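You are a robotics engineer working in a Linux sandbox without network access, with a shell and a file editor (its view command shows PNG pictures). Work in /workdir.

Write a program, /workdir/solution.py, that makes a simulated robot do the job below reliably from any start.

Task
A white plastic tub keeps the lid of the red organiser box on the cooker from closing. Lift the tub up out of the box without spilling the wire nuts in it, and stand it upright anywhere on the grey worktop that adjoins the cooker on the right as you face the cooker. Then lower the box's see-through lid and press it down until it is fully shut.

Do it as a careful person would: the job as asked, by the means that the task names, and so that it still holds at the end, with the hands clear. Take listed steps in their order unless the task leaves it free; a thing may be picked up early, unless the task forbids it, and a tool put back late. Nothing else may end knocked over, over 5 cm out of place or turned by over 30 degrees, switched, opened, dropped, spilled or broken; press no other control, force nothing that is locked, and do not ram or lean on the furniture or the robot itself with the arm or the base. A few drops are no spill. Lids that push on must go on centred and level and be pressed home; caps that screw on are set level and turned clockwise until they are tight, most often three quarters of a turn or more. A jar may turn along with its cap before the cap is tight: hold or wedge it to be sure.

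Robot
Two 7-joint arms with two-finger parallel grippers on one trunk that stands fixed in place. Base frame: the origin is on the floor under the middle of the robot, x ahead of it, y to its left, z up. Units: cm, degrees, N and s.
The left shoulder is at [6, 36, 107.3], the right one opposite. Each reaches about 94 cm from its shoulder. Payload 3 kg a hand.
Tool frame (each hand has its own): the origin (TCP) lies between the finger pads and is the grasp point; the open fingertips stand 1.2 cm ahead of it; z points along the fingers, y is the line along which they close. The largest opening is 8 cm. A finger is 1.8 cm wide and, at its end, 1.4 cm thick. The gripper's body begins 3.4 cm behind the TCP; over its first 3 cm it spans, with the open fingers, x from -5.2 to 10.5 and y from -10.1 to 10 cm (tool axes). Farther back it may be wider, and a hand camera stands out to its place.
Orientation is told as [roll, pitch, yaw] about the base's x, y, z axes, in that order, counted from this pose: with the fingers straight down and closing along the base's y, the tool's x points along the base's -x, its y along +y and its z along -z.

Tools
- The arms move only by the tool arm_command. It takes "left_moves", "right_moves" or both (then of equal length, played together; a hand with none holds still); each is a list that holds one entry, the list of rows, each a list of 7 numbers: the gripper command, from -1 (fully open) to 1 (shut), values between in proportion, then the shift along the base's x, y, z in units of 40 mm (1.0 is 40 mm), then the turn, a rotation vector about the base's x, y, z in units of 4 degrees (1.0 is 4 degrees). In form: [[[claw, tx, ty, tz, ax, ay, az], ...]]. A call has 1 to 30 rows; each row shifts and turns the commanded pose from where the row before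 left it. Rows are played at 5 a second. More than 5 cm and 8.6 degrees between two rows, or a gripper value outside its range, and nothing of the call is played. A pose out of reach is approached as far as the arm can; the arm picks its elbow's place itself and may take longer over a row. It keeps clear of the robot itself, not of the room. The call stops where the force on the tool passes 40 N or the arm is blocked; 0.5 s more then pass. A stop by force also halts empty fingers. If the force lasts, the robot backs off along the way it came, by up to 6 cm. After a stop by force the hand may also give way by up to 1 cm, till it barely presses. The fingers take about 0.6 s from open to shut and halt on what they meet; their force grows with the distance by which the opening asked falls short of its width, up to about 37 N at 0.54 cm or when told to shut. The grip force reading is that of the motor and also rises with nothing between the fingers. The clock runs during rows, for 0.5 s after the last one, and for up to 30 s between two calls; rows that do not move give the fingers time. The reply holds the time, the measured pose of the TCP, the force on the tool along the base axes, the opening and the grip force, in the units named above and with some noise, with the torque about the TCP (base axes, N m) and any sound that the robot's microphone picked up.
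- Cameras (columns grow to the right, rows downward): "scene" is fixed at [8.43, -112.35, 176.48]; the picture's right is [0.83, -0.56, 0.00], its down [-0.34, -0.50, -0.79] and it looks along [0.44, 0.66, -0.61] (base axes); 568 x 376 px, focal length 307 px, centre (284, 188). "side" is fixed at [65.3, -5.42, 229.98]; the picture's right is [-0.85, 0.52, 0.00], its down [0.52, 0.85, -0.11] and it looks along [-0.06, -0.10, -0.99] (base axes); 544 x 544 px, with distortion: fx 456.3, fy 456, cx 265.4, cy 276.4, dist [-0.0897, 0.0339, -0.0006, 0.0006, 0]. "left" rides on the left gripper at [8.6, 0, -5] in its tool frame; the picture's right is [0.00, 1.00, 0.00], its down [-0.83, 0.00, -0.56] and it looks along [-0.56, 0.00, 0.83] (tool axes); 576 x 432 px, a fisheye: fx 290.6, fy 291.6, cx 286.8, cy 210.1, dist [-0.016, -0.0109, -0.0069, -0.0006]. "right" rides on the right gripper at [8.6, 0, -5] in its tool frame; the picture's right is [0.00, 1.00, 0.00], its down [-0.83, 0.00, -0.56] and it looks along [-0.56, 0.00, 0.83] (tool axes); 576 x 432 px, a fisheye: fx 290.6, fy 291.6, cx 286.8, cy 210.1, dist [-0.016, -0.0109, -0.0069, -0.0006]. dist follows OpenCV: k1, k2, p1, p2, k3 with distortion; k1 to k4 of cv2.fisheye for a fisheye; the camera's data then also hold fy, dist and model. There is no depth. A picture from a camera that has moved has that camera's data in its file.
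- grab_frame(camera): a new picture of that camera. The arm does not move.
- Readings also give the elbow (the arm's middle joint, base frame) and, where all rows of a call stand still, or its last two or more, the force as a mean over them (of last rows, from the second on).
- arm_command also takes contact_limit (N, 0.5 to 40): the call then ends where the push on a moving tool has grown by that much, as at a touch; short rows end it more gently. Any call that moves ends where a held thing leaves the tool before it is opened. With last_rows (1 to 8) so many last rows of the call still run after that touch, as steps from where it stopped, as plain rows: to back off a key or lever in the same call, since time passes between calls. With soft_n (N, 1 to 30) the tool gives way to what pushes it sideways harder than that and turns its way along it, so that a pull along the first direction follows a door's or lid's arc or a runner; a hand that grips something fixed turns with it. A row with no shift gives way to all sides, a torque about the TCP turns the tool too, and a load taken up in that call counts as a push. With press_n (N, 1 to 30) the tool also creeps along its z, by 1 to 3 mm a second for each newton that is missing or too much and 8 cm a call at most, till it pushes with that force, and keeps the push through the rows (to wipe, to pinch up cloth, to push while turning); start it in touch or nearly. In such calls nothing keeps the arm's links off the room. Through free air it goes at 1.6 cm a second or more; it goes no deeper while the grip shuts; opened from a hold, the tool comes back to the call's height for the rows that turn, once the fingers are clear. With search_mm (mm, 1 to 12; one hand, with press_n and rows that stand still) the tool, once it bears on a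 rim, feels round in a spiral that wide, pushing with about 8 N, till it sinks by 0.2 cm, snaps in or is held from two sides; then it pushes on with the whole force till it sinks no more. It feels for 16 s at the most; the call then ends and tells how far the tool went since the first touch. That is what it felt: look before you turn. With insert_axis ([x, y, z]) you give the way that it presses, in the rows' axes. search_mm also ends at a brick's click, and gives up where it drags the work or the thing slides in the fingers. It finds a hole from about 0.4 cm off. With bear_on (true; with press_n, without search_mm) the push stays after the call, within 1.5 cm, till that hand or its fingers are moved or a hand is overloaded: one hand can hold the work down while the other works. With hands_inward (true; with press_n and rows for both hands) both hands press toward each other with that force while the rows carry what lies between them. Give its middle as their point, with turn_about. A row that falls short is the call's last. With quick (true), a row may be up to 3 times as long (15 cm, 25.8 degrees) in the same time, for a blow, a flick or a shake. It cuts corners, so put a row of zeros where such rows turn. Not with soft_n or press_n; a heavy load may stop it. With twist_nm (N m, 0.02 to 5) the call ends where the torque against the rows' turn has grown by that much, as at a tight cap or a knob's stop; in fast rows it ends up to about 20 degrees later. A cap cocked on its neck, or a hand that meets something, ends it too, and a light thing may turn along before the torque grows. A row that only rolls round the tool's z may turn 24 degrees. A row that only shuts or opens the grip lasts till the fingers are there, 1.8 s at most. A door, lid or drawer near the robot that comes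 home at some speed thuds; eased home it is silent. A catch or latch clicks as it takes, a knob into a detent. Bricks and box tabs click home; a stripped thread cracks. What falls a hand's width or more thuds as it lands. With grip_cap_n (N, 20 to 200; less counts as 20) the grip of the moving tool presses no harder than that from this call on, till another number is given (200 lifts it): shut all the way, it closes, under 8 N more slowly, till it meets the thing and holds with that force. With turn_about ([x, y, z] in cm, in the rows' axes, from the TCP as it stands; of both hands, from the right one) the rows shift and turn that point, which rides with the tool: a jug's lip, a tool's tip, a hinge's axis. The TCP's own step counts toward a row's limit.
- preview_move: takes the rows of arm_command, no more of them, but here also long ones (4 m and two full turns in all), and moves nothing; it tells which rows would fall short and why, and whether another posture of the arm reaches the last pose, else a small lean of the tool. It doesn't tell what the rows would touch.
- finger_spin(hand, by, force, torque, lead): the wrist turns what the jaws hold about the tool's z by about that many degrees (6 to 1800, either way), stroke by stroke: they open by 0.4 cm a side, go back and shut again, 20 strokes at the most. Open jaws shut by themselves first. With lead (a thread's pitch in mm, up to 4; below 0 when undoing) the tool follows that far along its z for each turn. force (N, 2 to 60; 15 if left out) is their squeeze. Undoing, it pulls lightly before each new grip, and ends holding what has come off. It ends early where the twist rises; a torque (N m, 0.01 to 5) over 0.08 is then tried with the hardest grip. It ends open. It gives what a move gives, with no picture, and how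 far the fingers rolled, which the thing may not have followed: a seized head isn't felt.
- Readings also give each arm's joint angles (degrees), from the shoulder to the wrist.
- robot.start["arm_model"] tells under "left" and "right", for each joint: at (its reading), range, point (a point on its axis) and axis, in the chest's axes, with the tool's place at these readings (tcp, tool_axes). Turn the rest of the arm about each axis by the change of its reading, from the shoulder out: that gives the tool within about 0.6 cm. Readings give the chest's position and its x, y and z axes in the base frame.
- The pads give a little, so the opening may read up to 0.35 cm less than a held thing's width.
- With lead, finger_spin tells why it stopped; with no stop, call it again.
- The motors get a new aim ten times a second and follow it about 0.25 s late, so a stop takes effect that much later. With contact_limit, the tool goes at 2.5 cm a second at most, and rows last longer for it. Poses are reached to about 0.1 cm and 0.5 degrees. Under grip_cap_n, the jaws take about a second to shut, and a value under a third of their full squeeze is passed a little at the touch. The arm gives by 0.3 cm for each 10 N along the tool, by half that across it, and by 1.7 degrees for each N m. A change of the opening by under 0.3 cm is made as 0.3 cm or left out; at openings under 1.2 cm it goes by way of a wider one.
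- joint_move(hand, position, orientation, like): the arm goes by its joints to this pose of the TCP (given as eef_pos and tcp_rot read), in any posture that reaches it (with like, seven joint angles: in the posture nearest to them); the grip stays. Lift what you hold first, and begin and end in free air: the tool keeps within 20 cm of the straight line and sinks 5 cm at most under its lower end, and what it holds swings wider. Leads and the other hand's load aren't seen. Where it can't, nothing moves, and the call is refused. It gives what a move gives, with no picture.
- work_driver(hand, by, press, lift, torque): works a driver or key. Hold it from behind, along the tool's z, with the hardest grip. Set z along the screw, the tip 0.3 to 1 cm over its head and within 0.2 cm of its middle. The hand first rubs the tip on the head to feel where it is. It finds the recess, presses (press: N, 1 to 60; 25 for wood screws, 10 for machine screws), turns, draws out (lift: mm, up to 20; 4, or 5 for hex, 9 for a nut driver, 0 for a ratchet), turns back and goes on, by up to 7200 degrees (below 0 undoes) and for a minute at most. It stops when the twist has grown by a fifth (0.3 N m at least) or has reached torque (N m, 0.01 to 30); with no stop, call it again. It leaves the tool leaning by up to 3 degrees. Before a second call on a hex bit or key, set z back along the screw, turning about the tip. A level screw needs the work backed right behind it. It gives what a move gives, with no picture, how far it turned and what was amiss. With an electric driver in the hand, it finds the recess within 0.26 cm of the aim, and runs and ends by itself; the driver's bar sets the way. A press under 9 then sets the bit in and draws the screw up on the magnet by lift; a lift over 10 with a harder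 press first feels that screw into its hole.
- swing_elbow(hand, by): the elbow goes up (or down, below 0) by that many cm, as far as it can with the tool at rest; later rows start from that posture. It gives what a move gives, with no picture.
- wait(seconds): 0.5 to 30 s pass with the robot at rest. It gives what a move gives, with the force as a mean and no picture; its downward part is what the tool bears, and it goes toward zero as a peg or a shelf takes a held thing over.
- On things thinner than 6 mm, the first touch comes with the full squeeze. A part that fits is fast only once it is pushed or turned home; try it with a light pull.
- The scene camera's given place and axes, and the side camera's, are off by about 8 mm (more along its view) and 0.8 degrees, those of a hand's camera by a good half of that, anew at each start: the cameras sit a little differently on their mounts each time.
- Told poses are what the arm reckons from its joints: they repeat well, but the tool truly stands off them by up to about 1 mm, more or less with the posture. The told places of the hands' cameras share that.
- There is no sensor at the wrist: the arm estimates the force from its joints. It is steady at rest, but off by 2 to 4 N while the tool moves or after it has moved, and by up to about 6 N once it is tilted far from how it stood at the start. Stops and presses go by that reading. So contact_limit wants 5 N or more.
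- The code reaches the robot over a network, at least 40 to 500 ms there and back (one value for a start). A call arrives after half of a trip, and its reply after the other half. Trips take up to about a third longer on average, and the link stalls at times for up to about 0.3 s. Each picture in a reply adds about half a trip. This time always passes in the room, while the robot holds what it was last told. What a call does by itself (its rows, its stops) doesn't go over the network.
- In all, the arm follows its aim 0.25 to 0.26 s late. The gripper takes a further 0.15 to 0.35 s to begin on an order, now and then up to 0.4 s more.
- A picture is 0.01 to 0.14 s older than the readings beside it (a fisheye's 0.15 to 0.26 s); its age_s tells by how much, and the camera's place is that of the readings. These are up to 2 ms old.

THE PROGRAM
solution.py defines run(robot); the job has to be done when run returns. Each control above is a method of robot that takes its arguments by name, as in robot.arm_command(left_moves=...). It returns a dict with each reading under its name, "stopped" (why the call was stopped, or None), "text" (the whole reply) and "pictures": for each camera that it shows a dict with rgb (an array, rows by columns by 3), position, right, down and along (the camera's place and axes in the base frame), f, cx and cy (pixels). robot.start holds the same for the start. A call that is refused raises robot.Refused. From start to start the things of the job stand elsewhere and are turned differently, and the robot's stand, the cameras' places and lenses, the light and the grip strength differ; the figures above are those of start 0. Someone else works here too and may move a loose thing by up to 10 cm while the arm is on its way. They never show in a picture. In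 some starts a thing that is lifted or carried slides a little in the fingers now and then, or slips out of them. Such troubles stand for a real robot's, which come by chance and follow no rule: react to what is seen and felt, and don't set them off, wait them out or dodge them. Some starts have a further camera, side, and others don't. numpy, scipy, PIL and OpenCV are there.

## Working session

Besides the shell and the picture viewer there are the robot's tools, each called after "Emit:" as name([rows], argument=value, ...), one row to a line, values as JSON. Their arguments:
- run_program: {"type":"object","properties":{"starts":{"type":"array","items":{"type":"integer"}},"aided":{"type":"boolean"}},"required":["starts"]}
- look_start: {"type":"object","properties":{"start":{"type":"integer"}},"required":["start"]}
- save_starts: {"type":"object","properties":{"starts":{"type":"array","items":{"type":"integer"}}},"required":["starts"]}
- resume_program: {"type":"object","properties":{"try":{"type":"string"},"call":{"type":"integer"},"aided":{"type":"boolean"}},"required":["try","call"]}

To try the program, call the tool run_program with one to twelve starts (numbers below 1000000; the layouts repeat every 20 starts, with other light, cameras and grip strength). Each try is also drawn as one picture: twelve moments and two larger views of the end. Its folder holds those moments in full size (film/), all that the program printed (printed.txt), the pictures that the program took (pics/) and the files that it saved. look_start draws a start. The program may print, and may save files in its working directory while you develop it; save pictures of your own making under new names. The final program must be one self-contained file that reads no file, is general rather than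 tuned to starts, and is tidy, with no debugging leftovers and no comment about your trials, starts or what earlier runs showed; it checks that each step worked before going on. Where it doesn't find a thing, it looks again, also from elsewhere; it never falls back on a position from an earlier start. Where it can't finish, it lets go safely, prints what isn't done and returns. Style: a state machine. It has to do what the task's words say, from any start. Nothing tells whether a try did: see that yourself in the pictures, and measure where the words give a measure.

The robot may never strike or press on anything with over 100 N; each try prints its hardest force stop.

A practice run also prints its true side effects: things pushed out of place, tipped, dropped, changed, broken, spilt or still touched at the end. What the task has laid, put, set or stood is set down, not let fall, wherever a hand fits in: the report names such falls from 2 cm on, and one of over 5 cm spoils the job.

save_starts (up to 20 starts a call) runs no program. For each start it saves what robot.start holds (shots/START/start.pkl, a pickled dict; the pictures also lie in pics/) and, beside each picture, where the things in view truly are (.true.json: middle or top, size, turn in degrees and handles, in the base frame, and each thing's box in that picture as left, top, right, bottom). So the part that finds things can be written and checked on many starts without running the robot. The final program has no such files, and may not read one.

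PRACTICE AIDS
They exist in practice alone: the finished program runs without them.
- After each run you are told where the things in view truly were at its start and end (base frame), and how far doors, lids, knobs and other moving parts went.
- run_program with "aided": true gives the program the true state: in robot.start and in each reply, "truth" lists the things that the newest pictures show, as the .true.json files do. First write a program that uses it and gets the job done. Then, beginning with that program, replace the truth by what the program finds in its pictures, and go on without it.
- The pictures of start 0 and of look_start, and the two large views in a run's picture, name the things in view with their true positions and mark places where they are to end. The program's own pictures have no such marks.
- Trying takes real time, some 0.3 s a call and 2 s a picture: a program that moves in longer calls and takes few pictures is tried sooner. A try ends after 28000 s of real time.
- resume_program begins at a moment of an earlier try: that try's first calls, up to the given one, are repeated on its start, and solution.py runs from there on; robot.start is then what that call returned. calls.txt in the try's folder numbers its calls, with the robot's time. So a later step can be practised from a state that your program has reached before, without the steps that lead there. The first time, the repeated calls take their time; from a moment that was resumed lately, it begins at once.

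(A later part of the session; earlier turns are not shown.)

Emit:
run_program(starts=[1405,1408,1411,1413,1414,1415,1416,1417,1418,1419])

```text
start 1405: the program ran to its end; ended at 117 s after 38 calls; force stops 0; side effects: none; picture: runs/046_start1405/film.png
truly, at the start (base frame, cm): empty mixing cup middle [63.0, 20.0, 97.2], turned 0.0 degrees; right worktop top [88.0, -55.0, 92.2], turned 0.0 degrees; screw organiser lid middle [77.2, 20.0, 110.0], turned to 72.0 degrees (shut 0.0, open 100.0); wire nut middle [64.2, 21.2, 94.8], turned 0.0 degrees; wire nut middle [64.2, 18.8, 94.8], turned 0.0 degrees; wire nut middle [60.6, 29.6, 94.4], turned -89.0 degrees; wire nut middle [60.7, 10.5, 94.4], turned -95.0 degrees
truly, at the end (base frame, cm): empty mixing cup middle [70.7, -22.0, 96.2], turned 0.0 degrees; right worktop top [88.0, -55.0, 92.2], turned 0.0 degrees; screw organiser lid middle [68.7, 20.0, 98.2], turned to -0.0 degrees (shut 0.0, open 100.0)
truly, parts that move: screw organiser lid turns from 0 (shut) to 100 (open) degrees: 72 at the start, -0 to 72 on the way, -0 at the end; range front right knob turns from 180 (shut) to 0 (open) degrees: 180 at the start, 180 to 180 on the way, 180 at the end; near base cabinet drawer slides from 0 (shut) to 360 (open) mm: 0 at the start, 0 to 0 on the way, 0 at the end; range oven dial turns from 0 (shut) to 260 (open) degrees: 0 at the start, 0 to 0 on the way, 0 at the end; range back right knob turns from 180 (shut) to 0 (open) degrees: 180 at the start, 180 to 180 on the way, 180 at the end
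Done: the tub stands on the worktop and the lid is shut.

start 1408: the program ran to its end; ended at 109 s after 38 calls; force stops 0; side effects: none; picture: runs/046_start1408/film.png
truly, at the start (base frame, cm): empty mixing cup middle [59.2, 20.0, 97.2], turned 0.0 degrees; right worktop top [88.0, -55.0, 92.2], turned 0.0 degrees; screw organiser lid middle [73.4, 20.0, 110.0], turned to 71.9 degrees (shut 0.0, open 100.0)
truly, at the end (base frame, cm): empty mixing cup middle [69.8, -22.9, 96.2], turned 2.0 degrees; right worktop top [88.0, -55.0, 92.2], turned 0.0 degrees; screw organiser lid middle [65.0, 20.0, 98.2], turned to -0.0 degrees (shut 0.0, open 100.0)
truly, parts that move: screw organiser lid turns from 0 (shut) to 100 (open) degrees: 71.9 at the start, -0 to 71.9 on the way, -0 at the end; range front right knob turns from 180 (shut) to 0 (open) degrees: 180 at the start, 180 to 180 on the way, 180 at the end; near base cabinet drawer slides from 0 (shut) to 360 (open) mm: 0 at the start, 0 to 0 on the way, 0 at the end; range oven dial turns from 0 (shut) to 260 (open) degrees: 0 at the start, 0 to 0 on the way, 0 at the end
Done: the tub stands on the worktop and the lid is shut.

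start 1411: the program ran to its end; ended at 106 s after 38 calls; force stops 0; side effects: none; picture: runs/046_start1411/film.png
truly, at the start (base frame, cm): empty mixing cup middle [63.0, 20.0, 97.2], turned 0.0 degrees; right worktop top [88.0, -55.0, 92.2], turned 0.0 degrees; screw organiser lid middle [77.2, 20.0, 110.0], turned to 72.0 degrees (shut 0.0, open 100.0)
truly, at the end (base frame, cm): empty mixing cup middle [70.1, -22.0, 96.2], turned 1.0 degrees; right worktop top [88.0, -55.0, 92.2], turned 0.0 degrees; screw organiser lid middle [68.7, 20.0, 98.2], turned to -0.0 degrees (shut 0.0, open 100.0)
truly, parts that move: screw organiser lid turns from 0 (shut) to 100 (open) degrees: 72 at the start, -0 to 72 on the way, -0 at the end; range front right knob turns from 180 (shut) to 0 (open) degrees: 180 at the start, 180 to 180 on the way, 180 at the end; near base cabinet drawer slides from 0 (shut) to 360 (open) mm: 0 at the start, 0 to 0 on the way, 0 at the end; range oven dial turns from 0 (shut) to 260 (open) degrees: 0 at the start, 0 to 0 on the way, 0 at the end; range back right knob turns from 180 (shut) to 0 (open) degrees: 180 at the start, 180 to 180 on the way, 180 at the end
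Done: the tub stands on the worktop and the lid is shut.

start 1413: the program ran to its end; ended at 98 s after 36 calls; force stops 0; side effects: none; picture: runs/046_start1413/film.png
truly, at the start (base frame, cm): empty mixing cup middle [68.0, 25.0, 97.2], turned 0.0 degrees; right worktop top [93.0, -50.0, 92.2], turned 0.0 degrees; screw organiser lid middle [82.2, 25.0, 110.0], turned to 72.0 degrees (shut 0.0, open 100.0)
truly, at the end (base frame, cm): empty mixing cup middle [72.5, -14.4, 96.2], turned -4.0 degrees; right worktop top [93.0, -50.0, 92.2], turned 0.0 degrees; screw organiser lid middle [73.7, 25.0, 98.2], turned to -0.0 degrees (shut 0.0, open 100.0)
truly, parts that move: screw organiser lid turns from 0 (shut) to 100 (open) degrees: 72 at the start, -0 to 72 on the way, -0 at the end; range front right knob turns from 180 (shut) to 0 (open) degrees: 180 at the start, 180 to 180 on the way, 180 at the end; range oven dial turns from 0 (shut) to 260 (open) degrees: 0 at the start, 0 to 0 on the way, 0 at the end
Done: the tub stands on the worktop and the lid is shut.

start 1414: the program ran to its end; ended at 107 s after 38 calls; force stops 0; side effects: none; picture: runs/046_start1414/film.png
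truly, at the start (base frame, cm): empty mixing cup middle [68.0, 20.0, 97.2], turned 0.0 degrees; right worktop top [93.0, -55.0, 92.2], turned 0.0 degrees; screw organiser lid middle [82.2, 20.0, 110.0], turned to 72.0 degrees (shut 0.0, open 100.0)
truly, at the end (base frame, cm): empty mixing cup middle [75.8, -21.8, 96.2], turned 1.0 degrees; right worktop top [93.0, -55.0, 92.2], turned 0.0 degrees; screw organiser lid middle [73.7, 20.0, 98.2], turned to -0.0 degrees (shut 0.0, open 100.0)
truly, parts that move: screw organiser lid turns from 0 (shut) to 100 (open) degrees: 72 at the start, -0 to 72 on the way, -0 at the end; range front right knob turns from 180 (shut) to 0 (open) degrees: 180 at the start, 180 to 180 on the way, 180 at the end; near base cabinet drawer slides from 0 (shut) to 360 (open) mm: 0 at the start, 0 to 0 on the way, 0 at the end; range oven dial turns from 0 (shut) to 260 (open) degrees: 0 at the start, 0 to 0 on the way, 0 at the end; range back right knob turns from 180 (shut) to 0 (open) degrees: 180 at the start, 180 to 180 on the way, 180 at the end
Done: the tub stands on the worktop and the lid is shut.

start 1415: the program ran to its end; ended at 105 s after 38 calls; force stops 0; side effects: none; picture: runs/046_start1415/film.png
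truly, at the start (base frame, cm): empty mixing cup middle [63.0, 20.0, 97.2], turned 0.0 degrees; right worktop top [88.0, -55.0, 92.2], turned 0.0 degrees; screw organiser lid middle [77.2, 20.0, 110.0], turned to 72.0 degrees (shut 0.0, open 100.0)
truly, at the end (base frame, cm): empty mixing cup middle [69.8, -22.1, 96.2], turned -1.0 degrees; right worktop top [88.0, -55.0, 92.2], turned 0.0 degrees; screw organiser lid middle [68.7, 20.0, 98.2], turned to -0.0 degrees (shut 0.0, open 100.0)
truly, parts that move: screw organiser lid turns from 0 (shut) to 100 (open) degrees: 72 at the start, -0 to 72 on the way, -0 at the end; range front right knob turns from 180 (shut) to 0 (open) degrees: 180 at the start, 180 to 180 on the way, 180 at the end; near base cabinet drawer slides from 0 (shut) to 360 (open) mm: 0 at the start, 0 to 0 on the way, 0 at the end; range oven dial turns from 0 (shut) to 260 (open) degrees: 0 at the start, 0 to 0 on the way, 0 at the end; range back right knob turns from 180 (shut) to 0 (open) degrees: 180 at the start, 180 to 180 on the way, 180 at the end
Done: the tub stands on the worktop and the lid is shut.

start 1416: the program ran to its end; ended at 116 s after 38 calls; force stops 0; side effects: none; picture: runs/046_start1416/film.png
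truly, at the start (base frame, cm): empty mixing cup middle [63.0, 20.0, 97.2], turned 0.0 degrees; right worktop top [88.0, -55.0, 92.2], turned 0.0 degrees; screw organiser lid middle [77.2, 20.0, 110.0], turned to 72.0 degrees (shut 0.0, open 100.0); wire nut middle [61.8, 21.2, 94.8], turned 0.0 degrees; wire nut middle [61.8, 18.8, 94.8], turned 0.0 degrees; wire nut middle [64.2, 21.2, 94.8], turned 0.0 degrees; wire nut middle [64.2, 18.8, 94.8], turned 0.0 degrees; wire nut middle [60.6, 29.6, 94.4], turned -89.0 degrees; wire nut middle [60.7, 10.5, 94.4], turned -95.0 degrees
truly, at the end (base frame, cm): empty mixing cup middle [69.7, -22.4, 96.2], turned 2.0 degrees; right worktop top [88.0, -55.0, 92.2], turned 0.0 degrees; screw organiser lid middle [68.8, 20.0, 98.2], turned to -0.0 degrees (shut 0.0, open 100.0)
truly, parts that move: screw organiser lid turns from 0 (shut) to 100 (open) degrees: 72 at the start, -0 to 72 on the way, -0 at the end; range front right knob turns from 180 (shut) to 0 (open) degrees: 180 at the start, 180 to 180 on the way, 180 at the end; near base cabinet drawer slides from 0 (shut) to 360 (open) mm: 0 at the start, 0 to 0 on the way, 0 at the end; range oven dial turns from 0 (shut) to 260 (open) degrees: 0 at the start, 0 to 0 on the way, 0 at the end; range back right knob turns from 180 (shut) to 0 (open) degrees: 180 at the start, 180 to 180 on the way, 180 at the end
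Done: the tub stands on the worktop and the lid is shut.

start 1417: the program ran to its end; ended at 96 s after 36 calls; force stops 0; side effects: none; picture: runs/046_start1417/film.png
truly, at the start (base frame, cm): empty mixing cup middle [64.4, 25.0, 97.2], turned 0.0 degrees; right worktop top [93.0, -50.0, 92.2], turned 0.0 degrees; screw organiser lid middle [78.6, 25.0, 110.0], turned to 71.9 degrees (shut 0.0, open 100.0)
truly, at the end (base frame, cm): empty mixing cup middle [72.3, -13.9, 96.2], turned -3.0 degrees; right worktop top [93.0, -50.0, 92.2], turned 0.0 degrees; screw organiser lid middle [70.1, 25.0, 98.2], turned to -0.0 degrees (shut 0.0, open 100.0)
truly, parts that move: screw organiser lid turns from 0 (shut) to 100 (open) degrees: 71.9 at the start, -0 to 71.9 on the way, -0 at the end; range front right knob turns from 180 (shut) to 0 (open) degrees: 180 at the start, 180 to 180 on the way, 180 at the end; range oven dial turns from 0 (shut) to 260 (open) degrees: 0 at the start, 0 to 0 on the way, 0 at the end; near base cabinet drawer slides from 0 (shut) to 360 (open) mm: 0 at the start, 0 to 0 on the way, 0 at the end
Done: the tub stands on the worktop and the lid is shut.

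start 1418: the program ran to its end; ended at 105 s after 38 calls; force stops 0; side effects: none; picture: runs/046_start1418/film.png
truly, at the start (base frame, cm): empty mixing cup middle [63.0, 20.0, 97.2], turned 0.0 degrees; right worktop top [88.0, -55.0, 92.2], turned 0.0 degrees; screw organiser lid middle [77.2, 20.0, 110.0], turned to 72.0 degrees (shut 0.0, open 100.0)
truly, at the end (base frame, cm): empty mixing cup middle [70.2, -22.1, 96.2], turned 3.0 degrees; right worktop top [88.0, -55.0, 92.2], turned 0.0 degrees; screw organiser lid middle [68.7, 20.0, 98.2], turned to -0.0 degrees (shut 0.0, open 100.0)
truly, parts that move: screw organiser lid turns from 0 (shut) to 100 (open) degrees: 72 at the start, -0 to 72 on the way, -0 at the end; range front right knob turns from 180 (shut) to 0 (open) degrees: 180 at the start, 180 to 180 on the way, 180 at the end; near base cabinet drawer slides from 0 (shut) to 360 (open) mm: 0 at the start, 0 to 0 on the way, 0 at the end; range oven dial turns from 0 (shut) to 260 (open) degrees: 0 at the start, 0 to 0 on the way, 0 at the end
Done: the tub stands on the worktop and the lid is shut.

start 1419: the program ran to its end; ended at 103 s after 38 calls; force stops 0; side effects: none; picture: runs/046_start1419/film.png
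truly, at the start (base frame, cm): empty mixing cup middle [63.0, 20.0, 97.2], turned 0.0 degrees; right worktop top [88.0, -55.0, 92.2], turned 0.0 degrees; screw organiser lid middle [77.2, 20.0, 110.0], turned to 72.0 degrees (shut 0.0, open 100.0)
truly, at the end (base frame, cm): empty mixing cup middle [70.7, -21.3, 96.2], turned 3.0 degrees; right worktop top [88.0, -55.0, 92.2], turned 0.0 degrees; screw organiser lid middle [68.7, 20.0, 98.2], turned to -0.0 degrees (shut 0.0, open 100.0)
truly, parts that move: screw organiser lid turns from 0 (shut) to 100 (open) degrees: 72 at the start, -0 to 72 on the way, -0 at the end; range front right knob turns from 180 (shut) to 0 (open) degrees: 180 at the start, 180 to 180 on the way, 180 at the end; near base cabinet drawer slides from 0 (shut) to 360 (open) mm: 0 at the start, 0 to 0 on the way, 0 at the end; range oven dial turns from 0 (shut) to 260 (open) degrees: 0 at the start, 0 to 0 on the way, 0 at the end
Done: the tub stands on the worktop and the lid is shut.
```

View /workdir/runs/046_start1413/film.png

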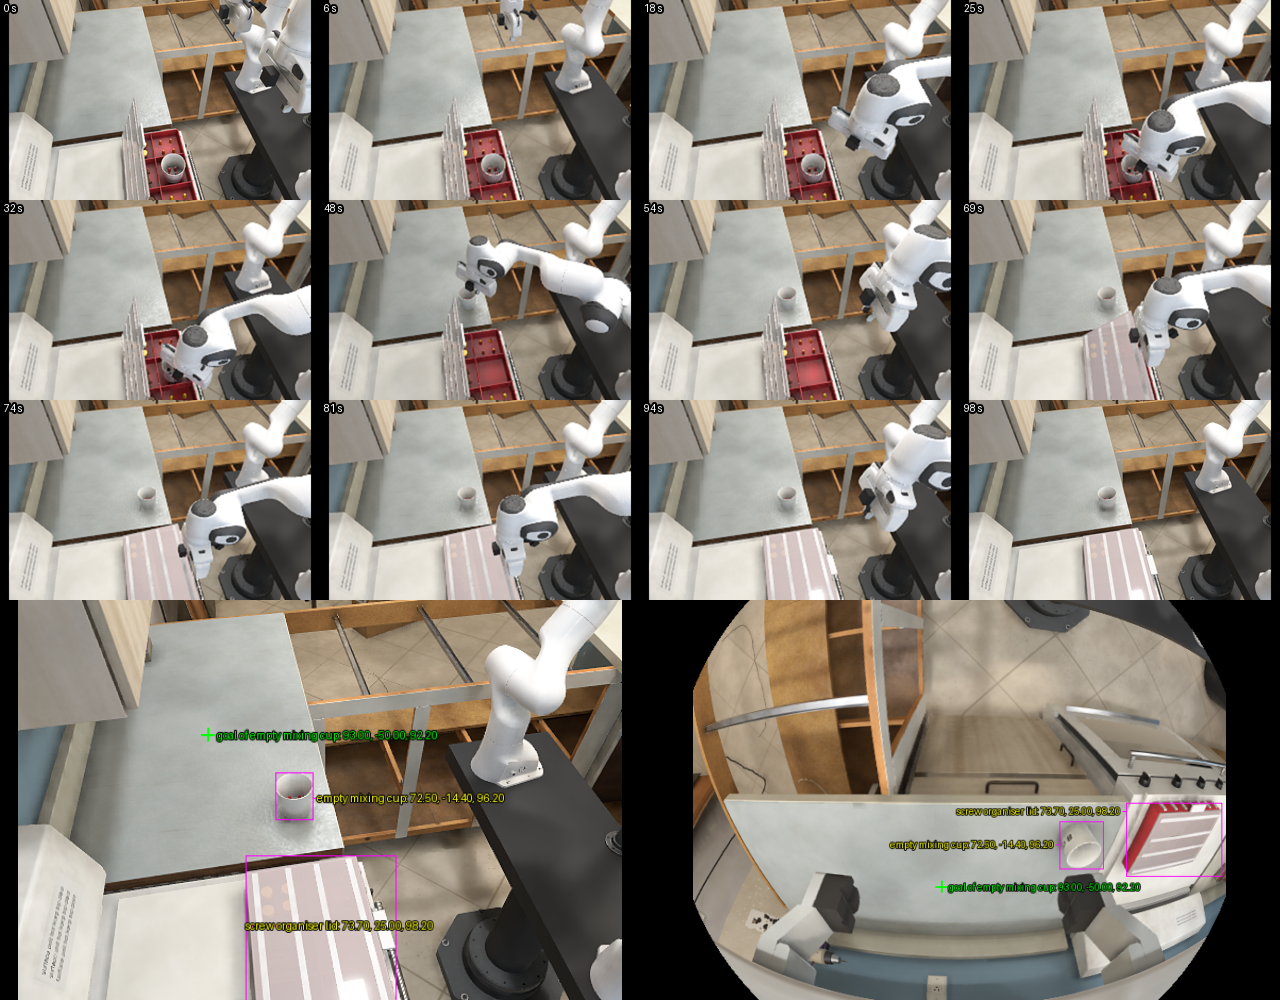

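View /workdir/runs/046_start1419/film.png

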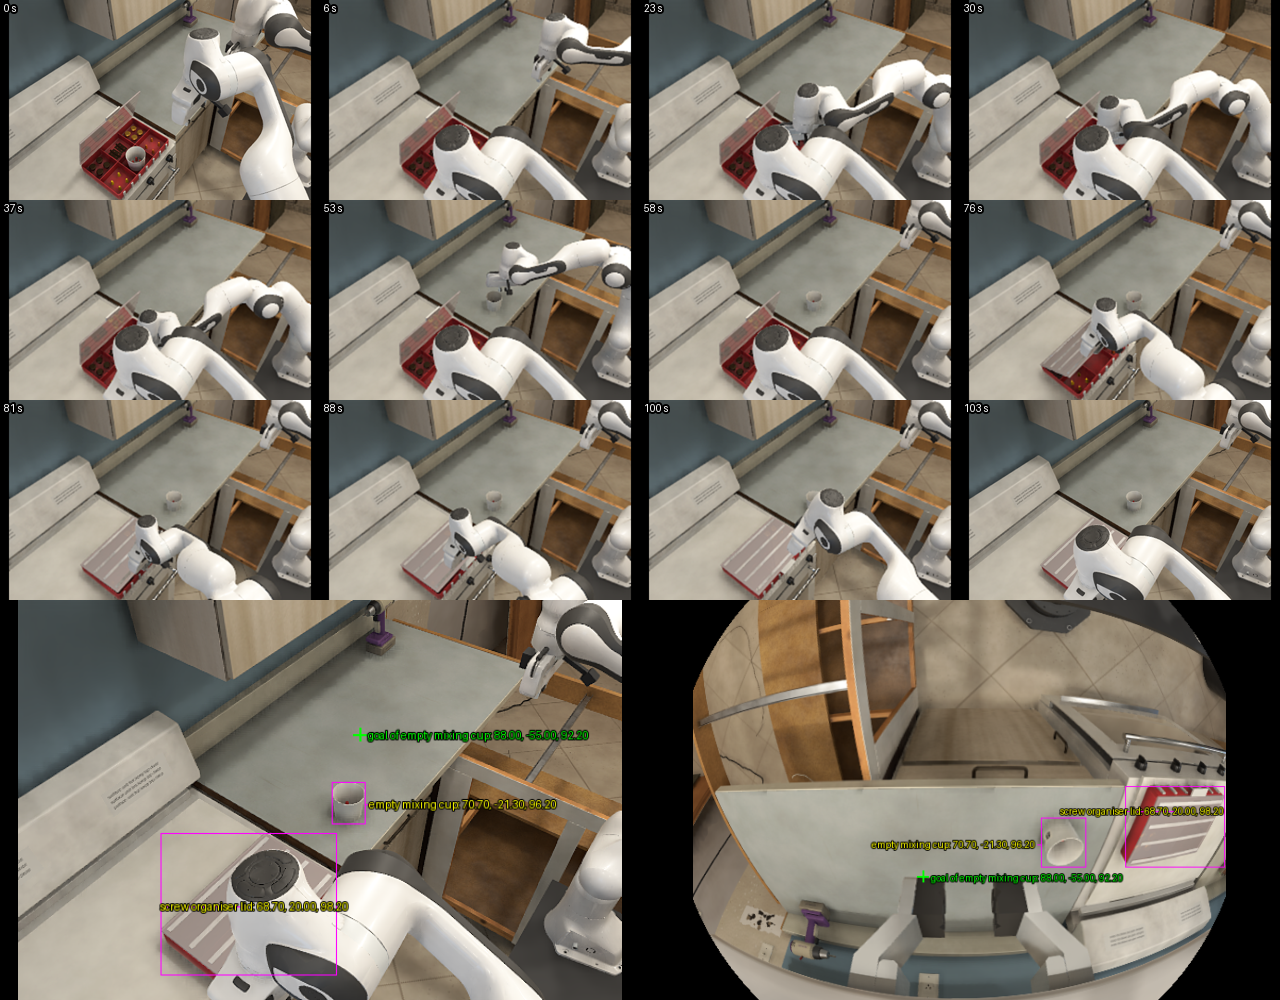

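```bash
cd /workdir; md5sum solution.py runs/04[16]_start*/solution.py | awk '{print $1}' | sort | uniq -c; grep -nE "open\(|pickle|truth|np\.load|imread|imwrite" solution.py; cat runs/046_start*/printed.txt | sort | uniq -c
```

```text
     21 1ad46735c0f2a72a6cb4dd21948bcabd
     10 Done: the tub stands on the worktop and the lid is shut.
```

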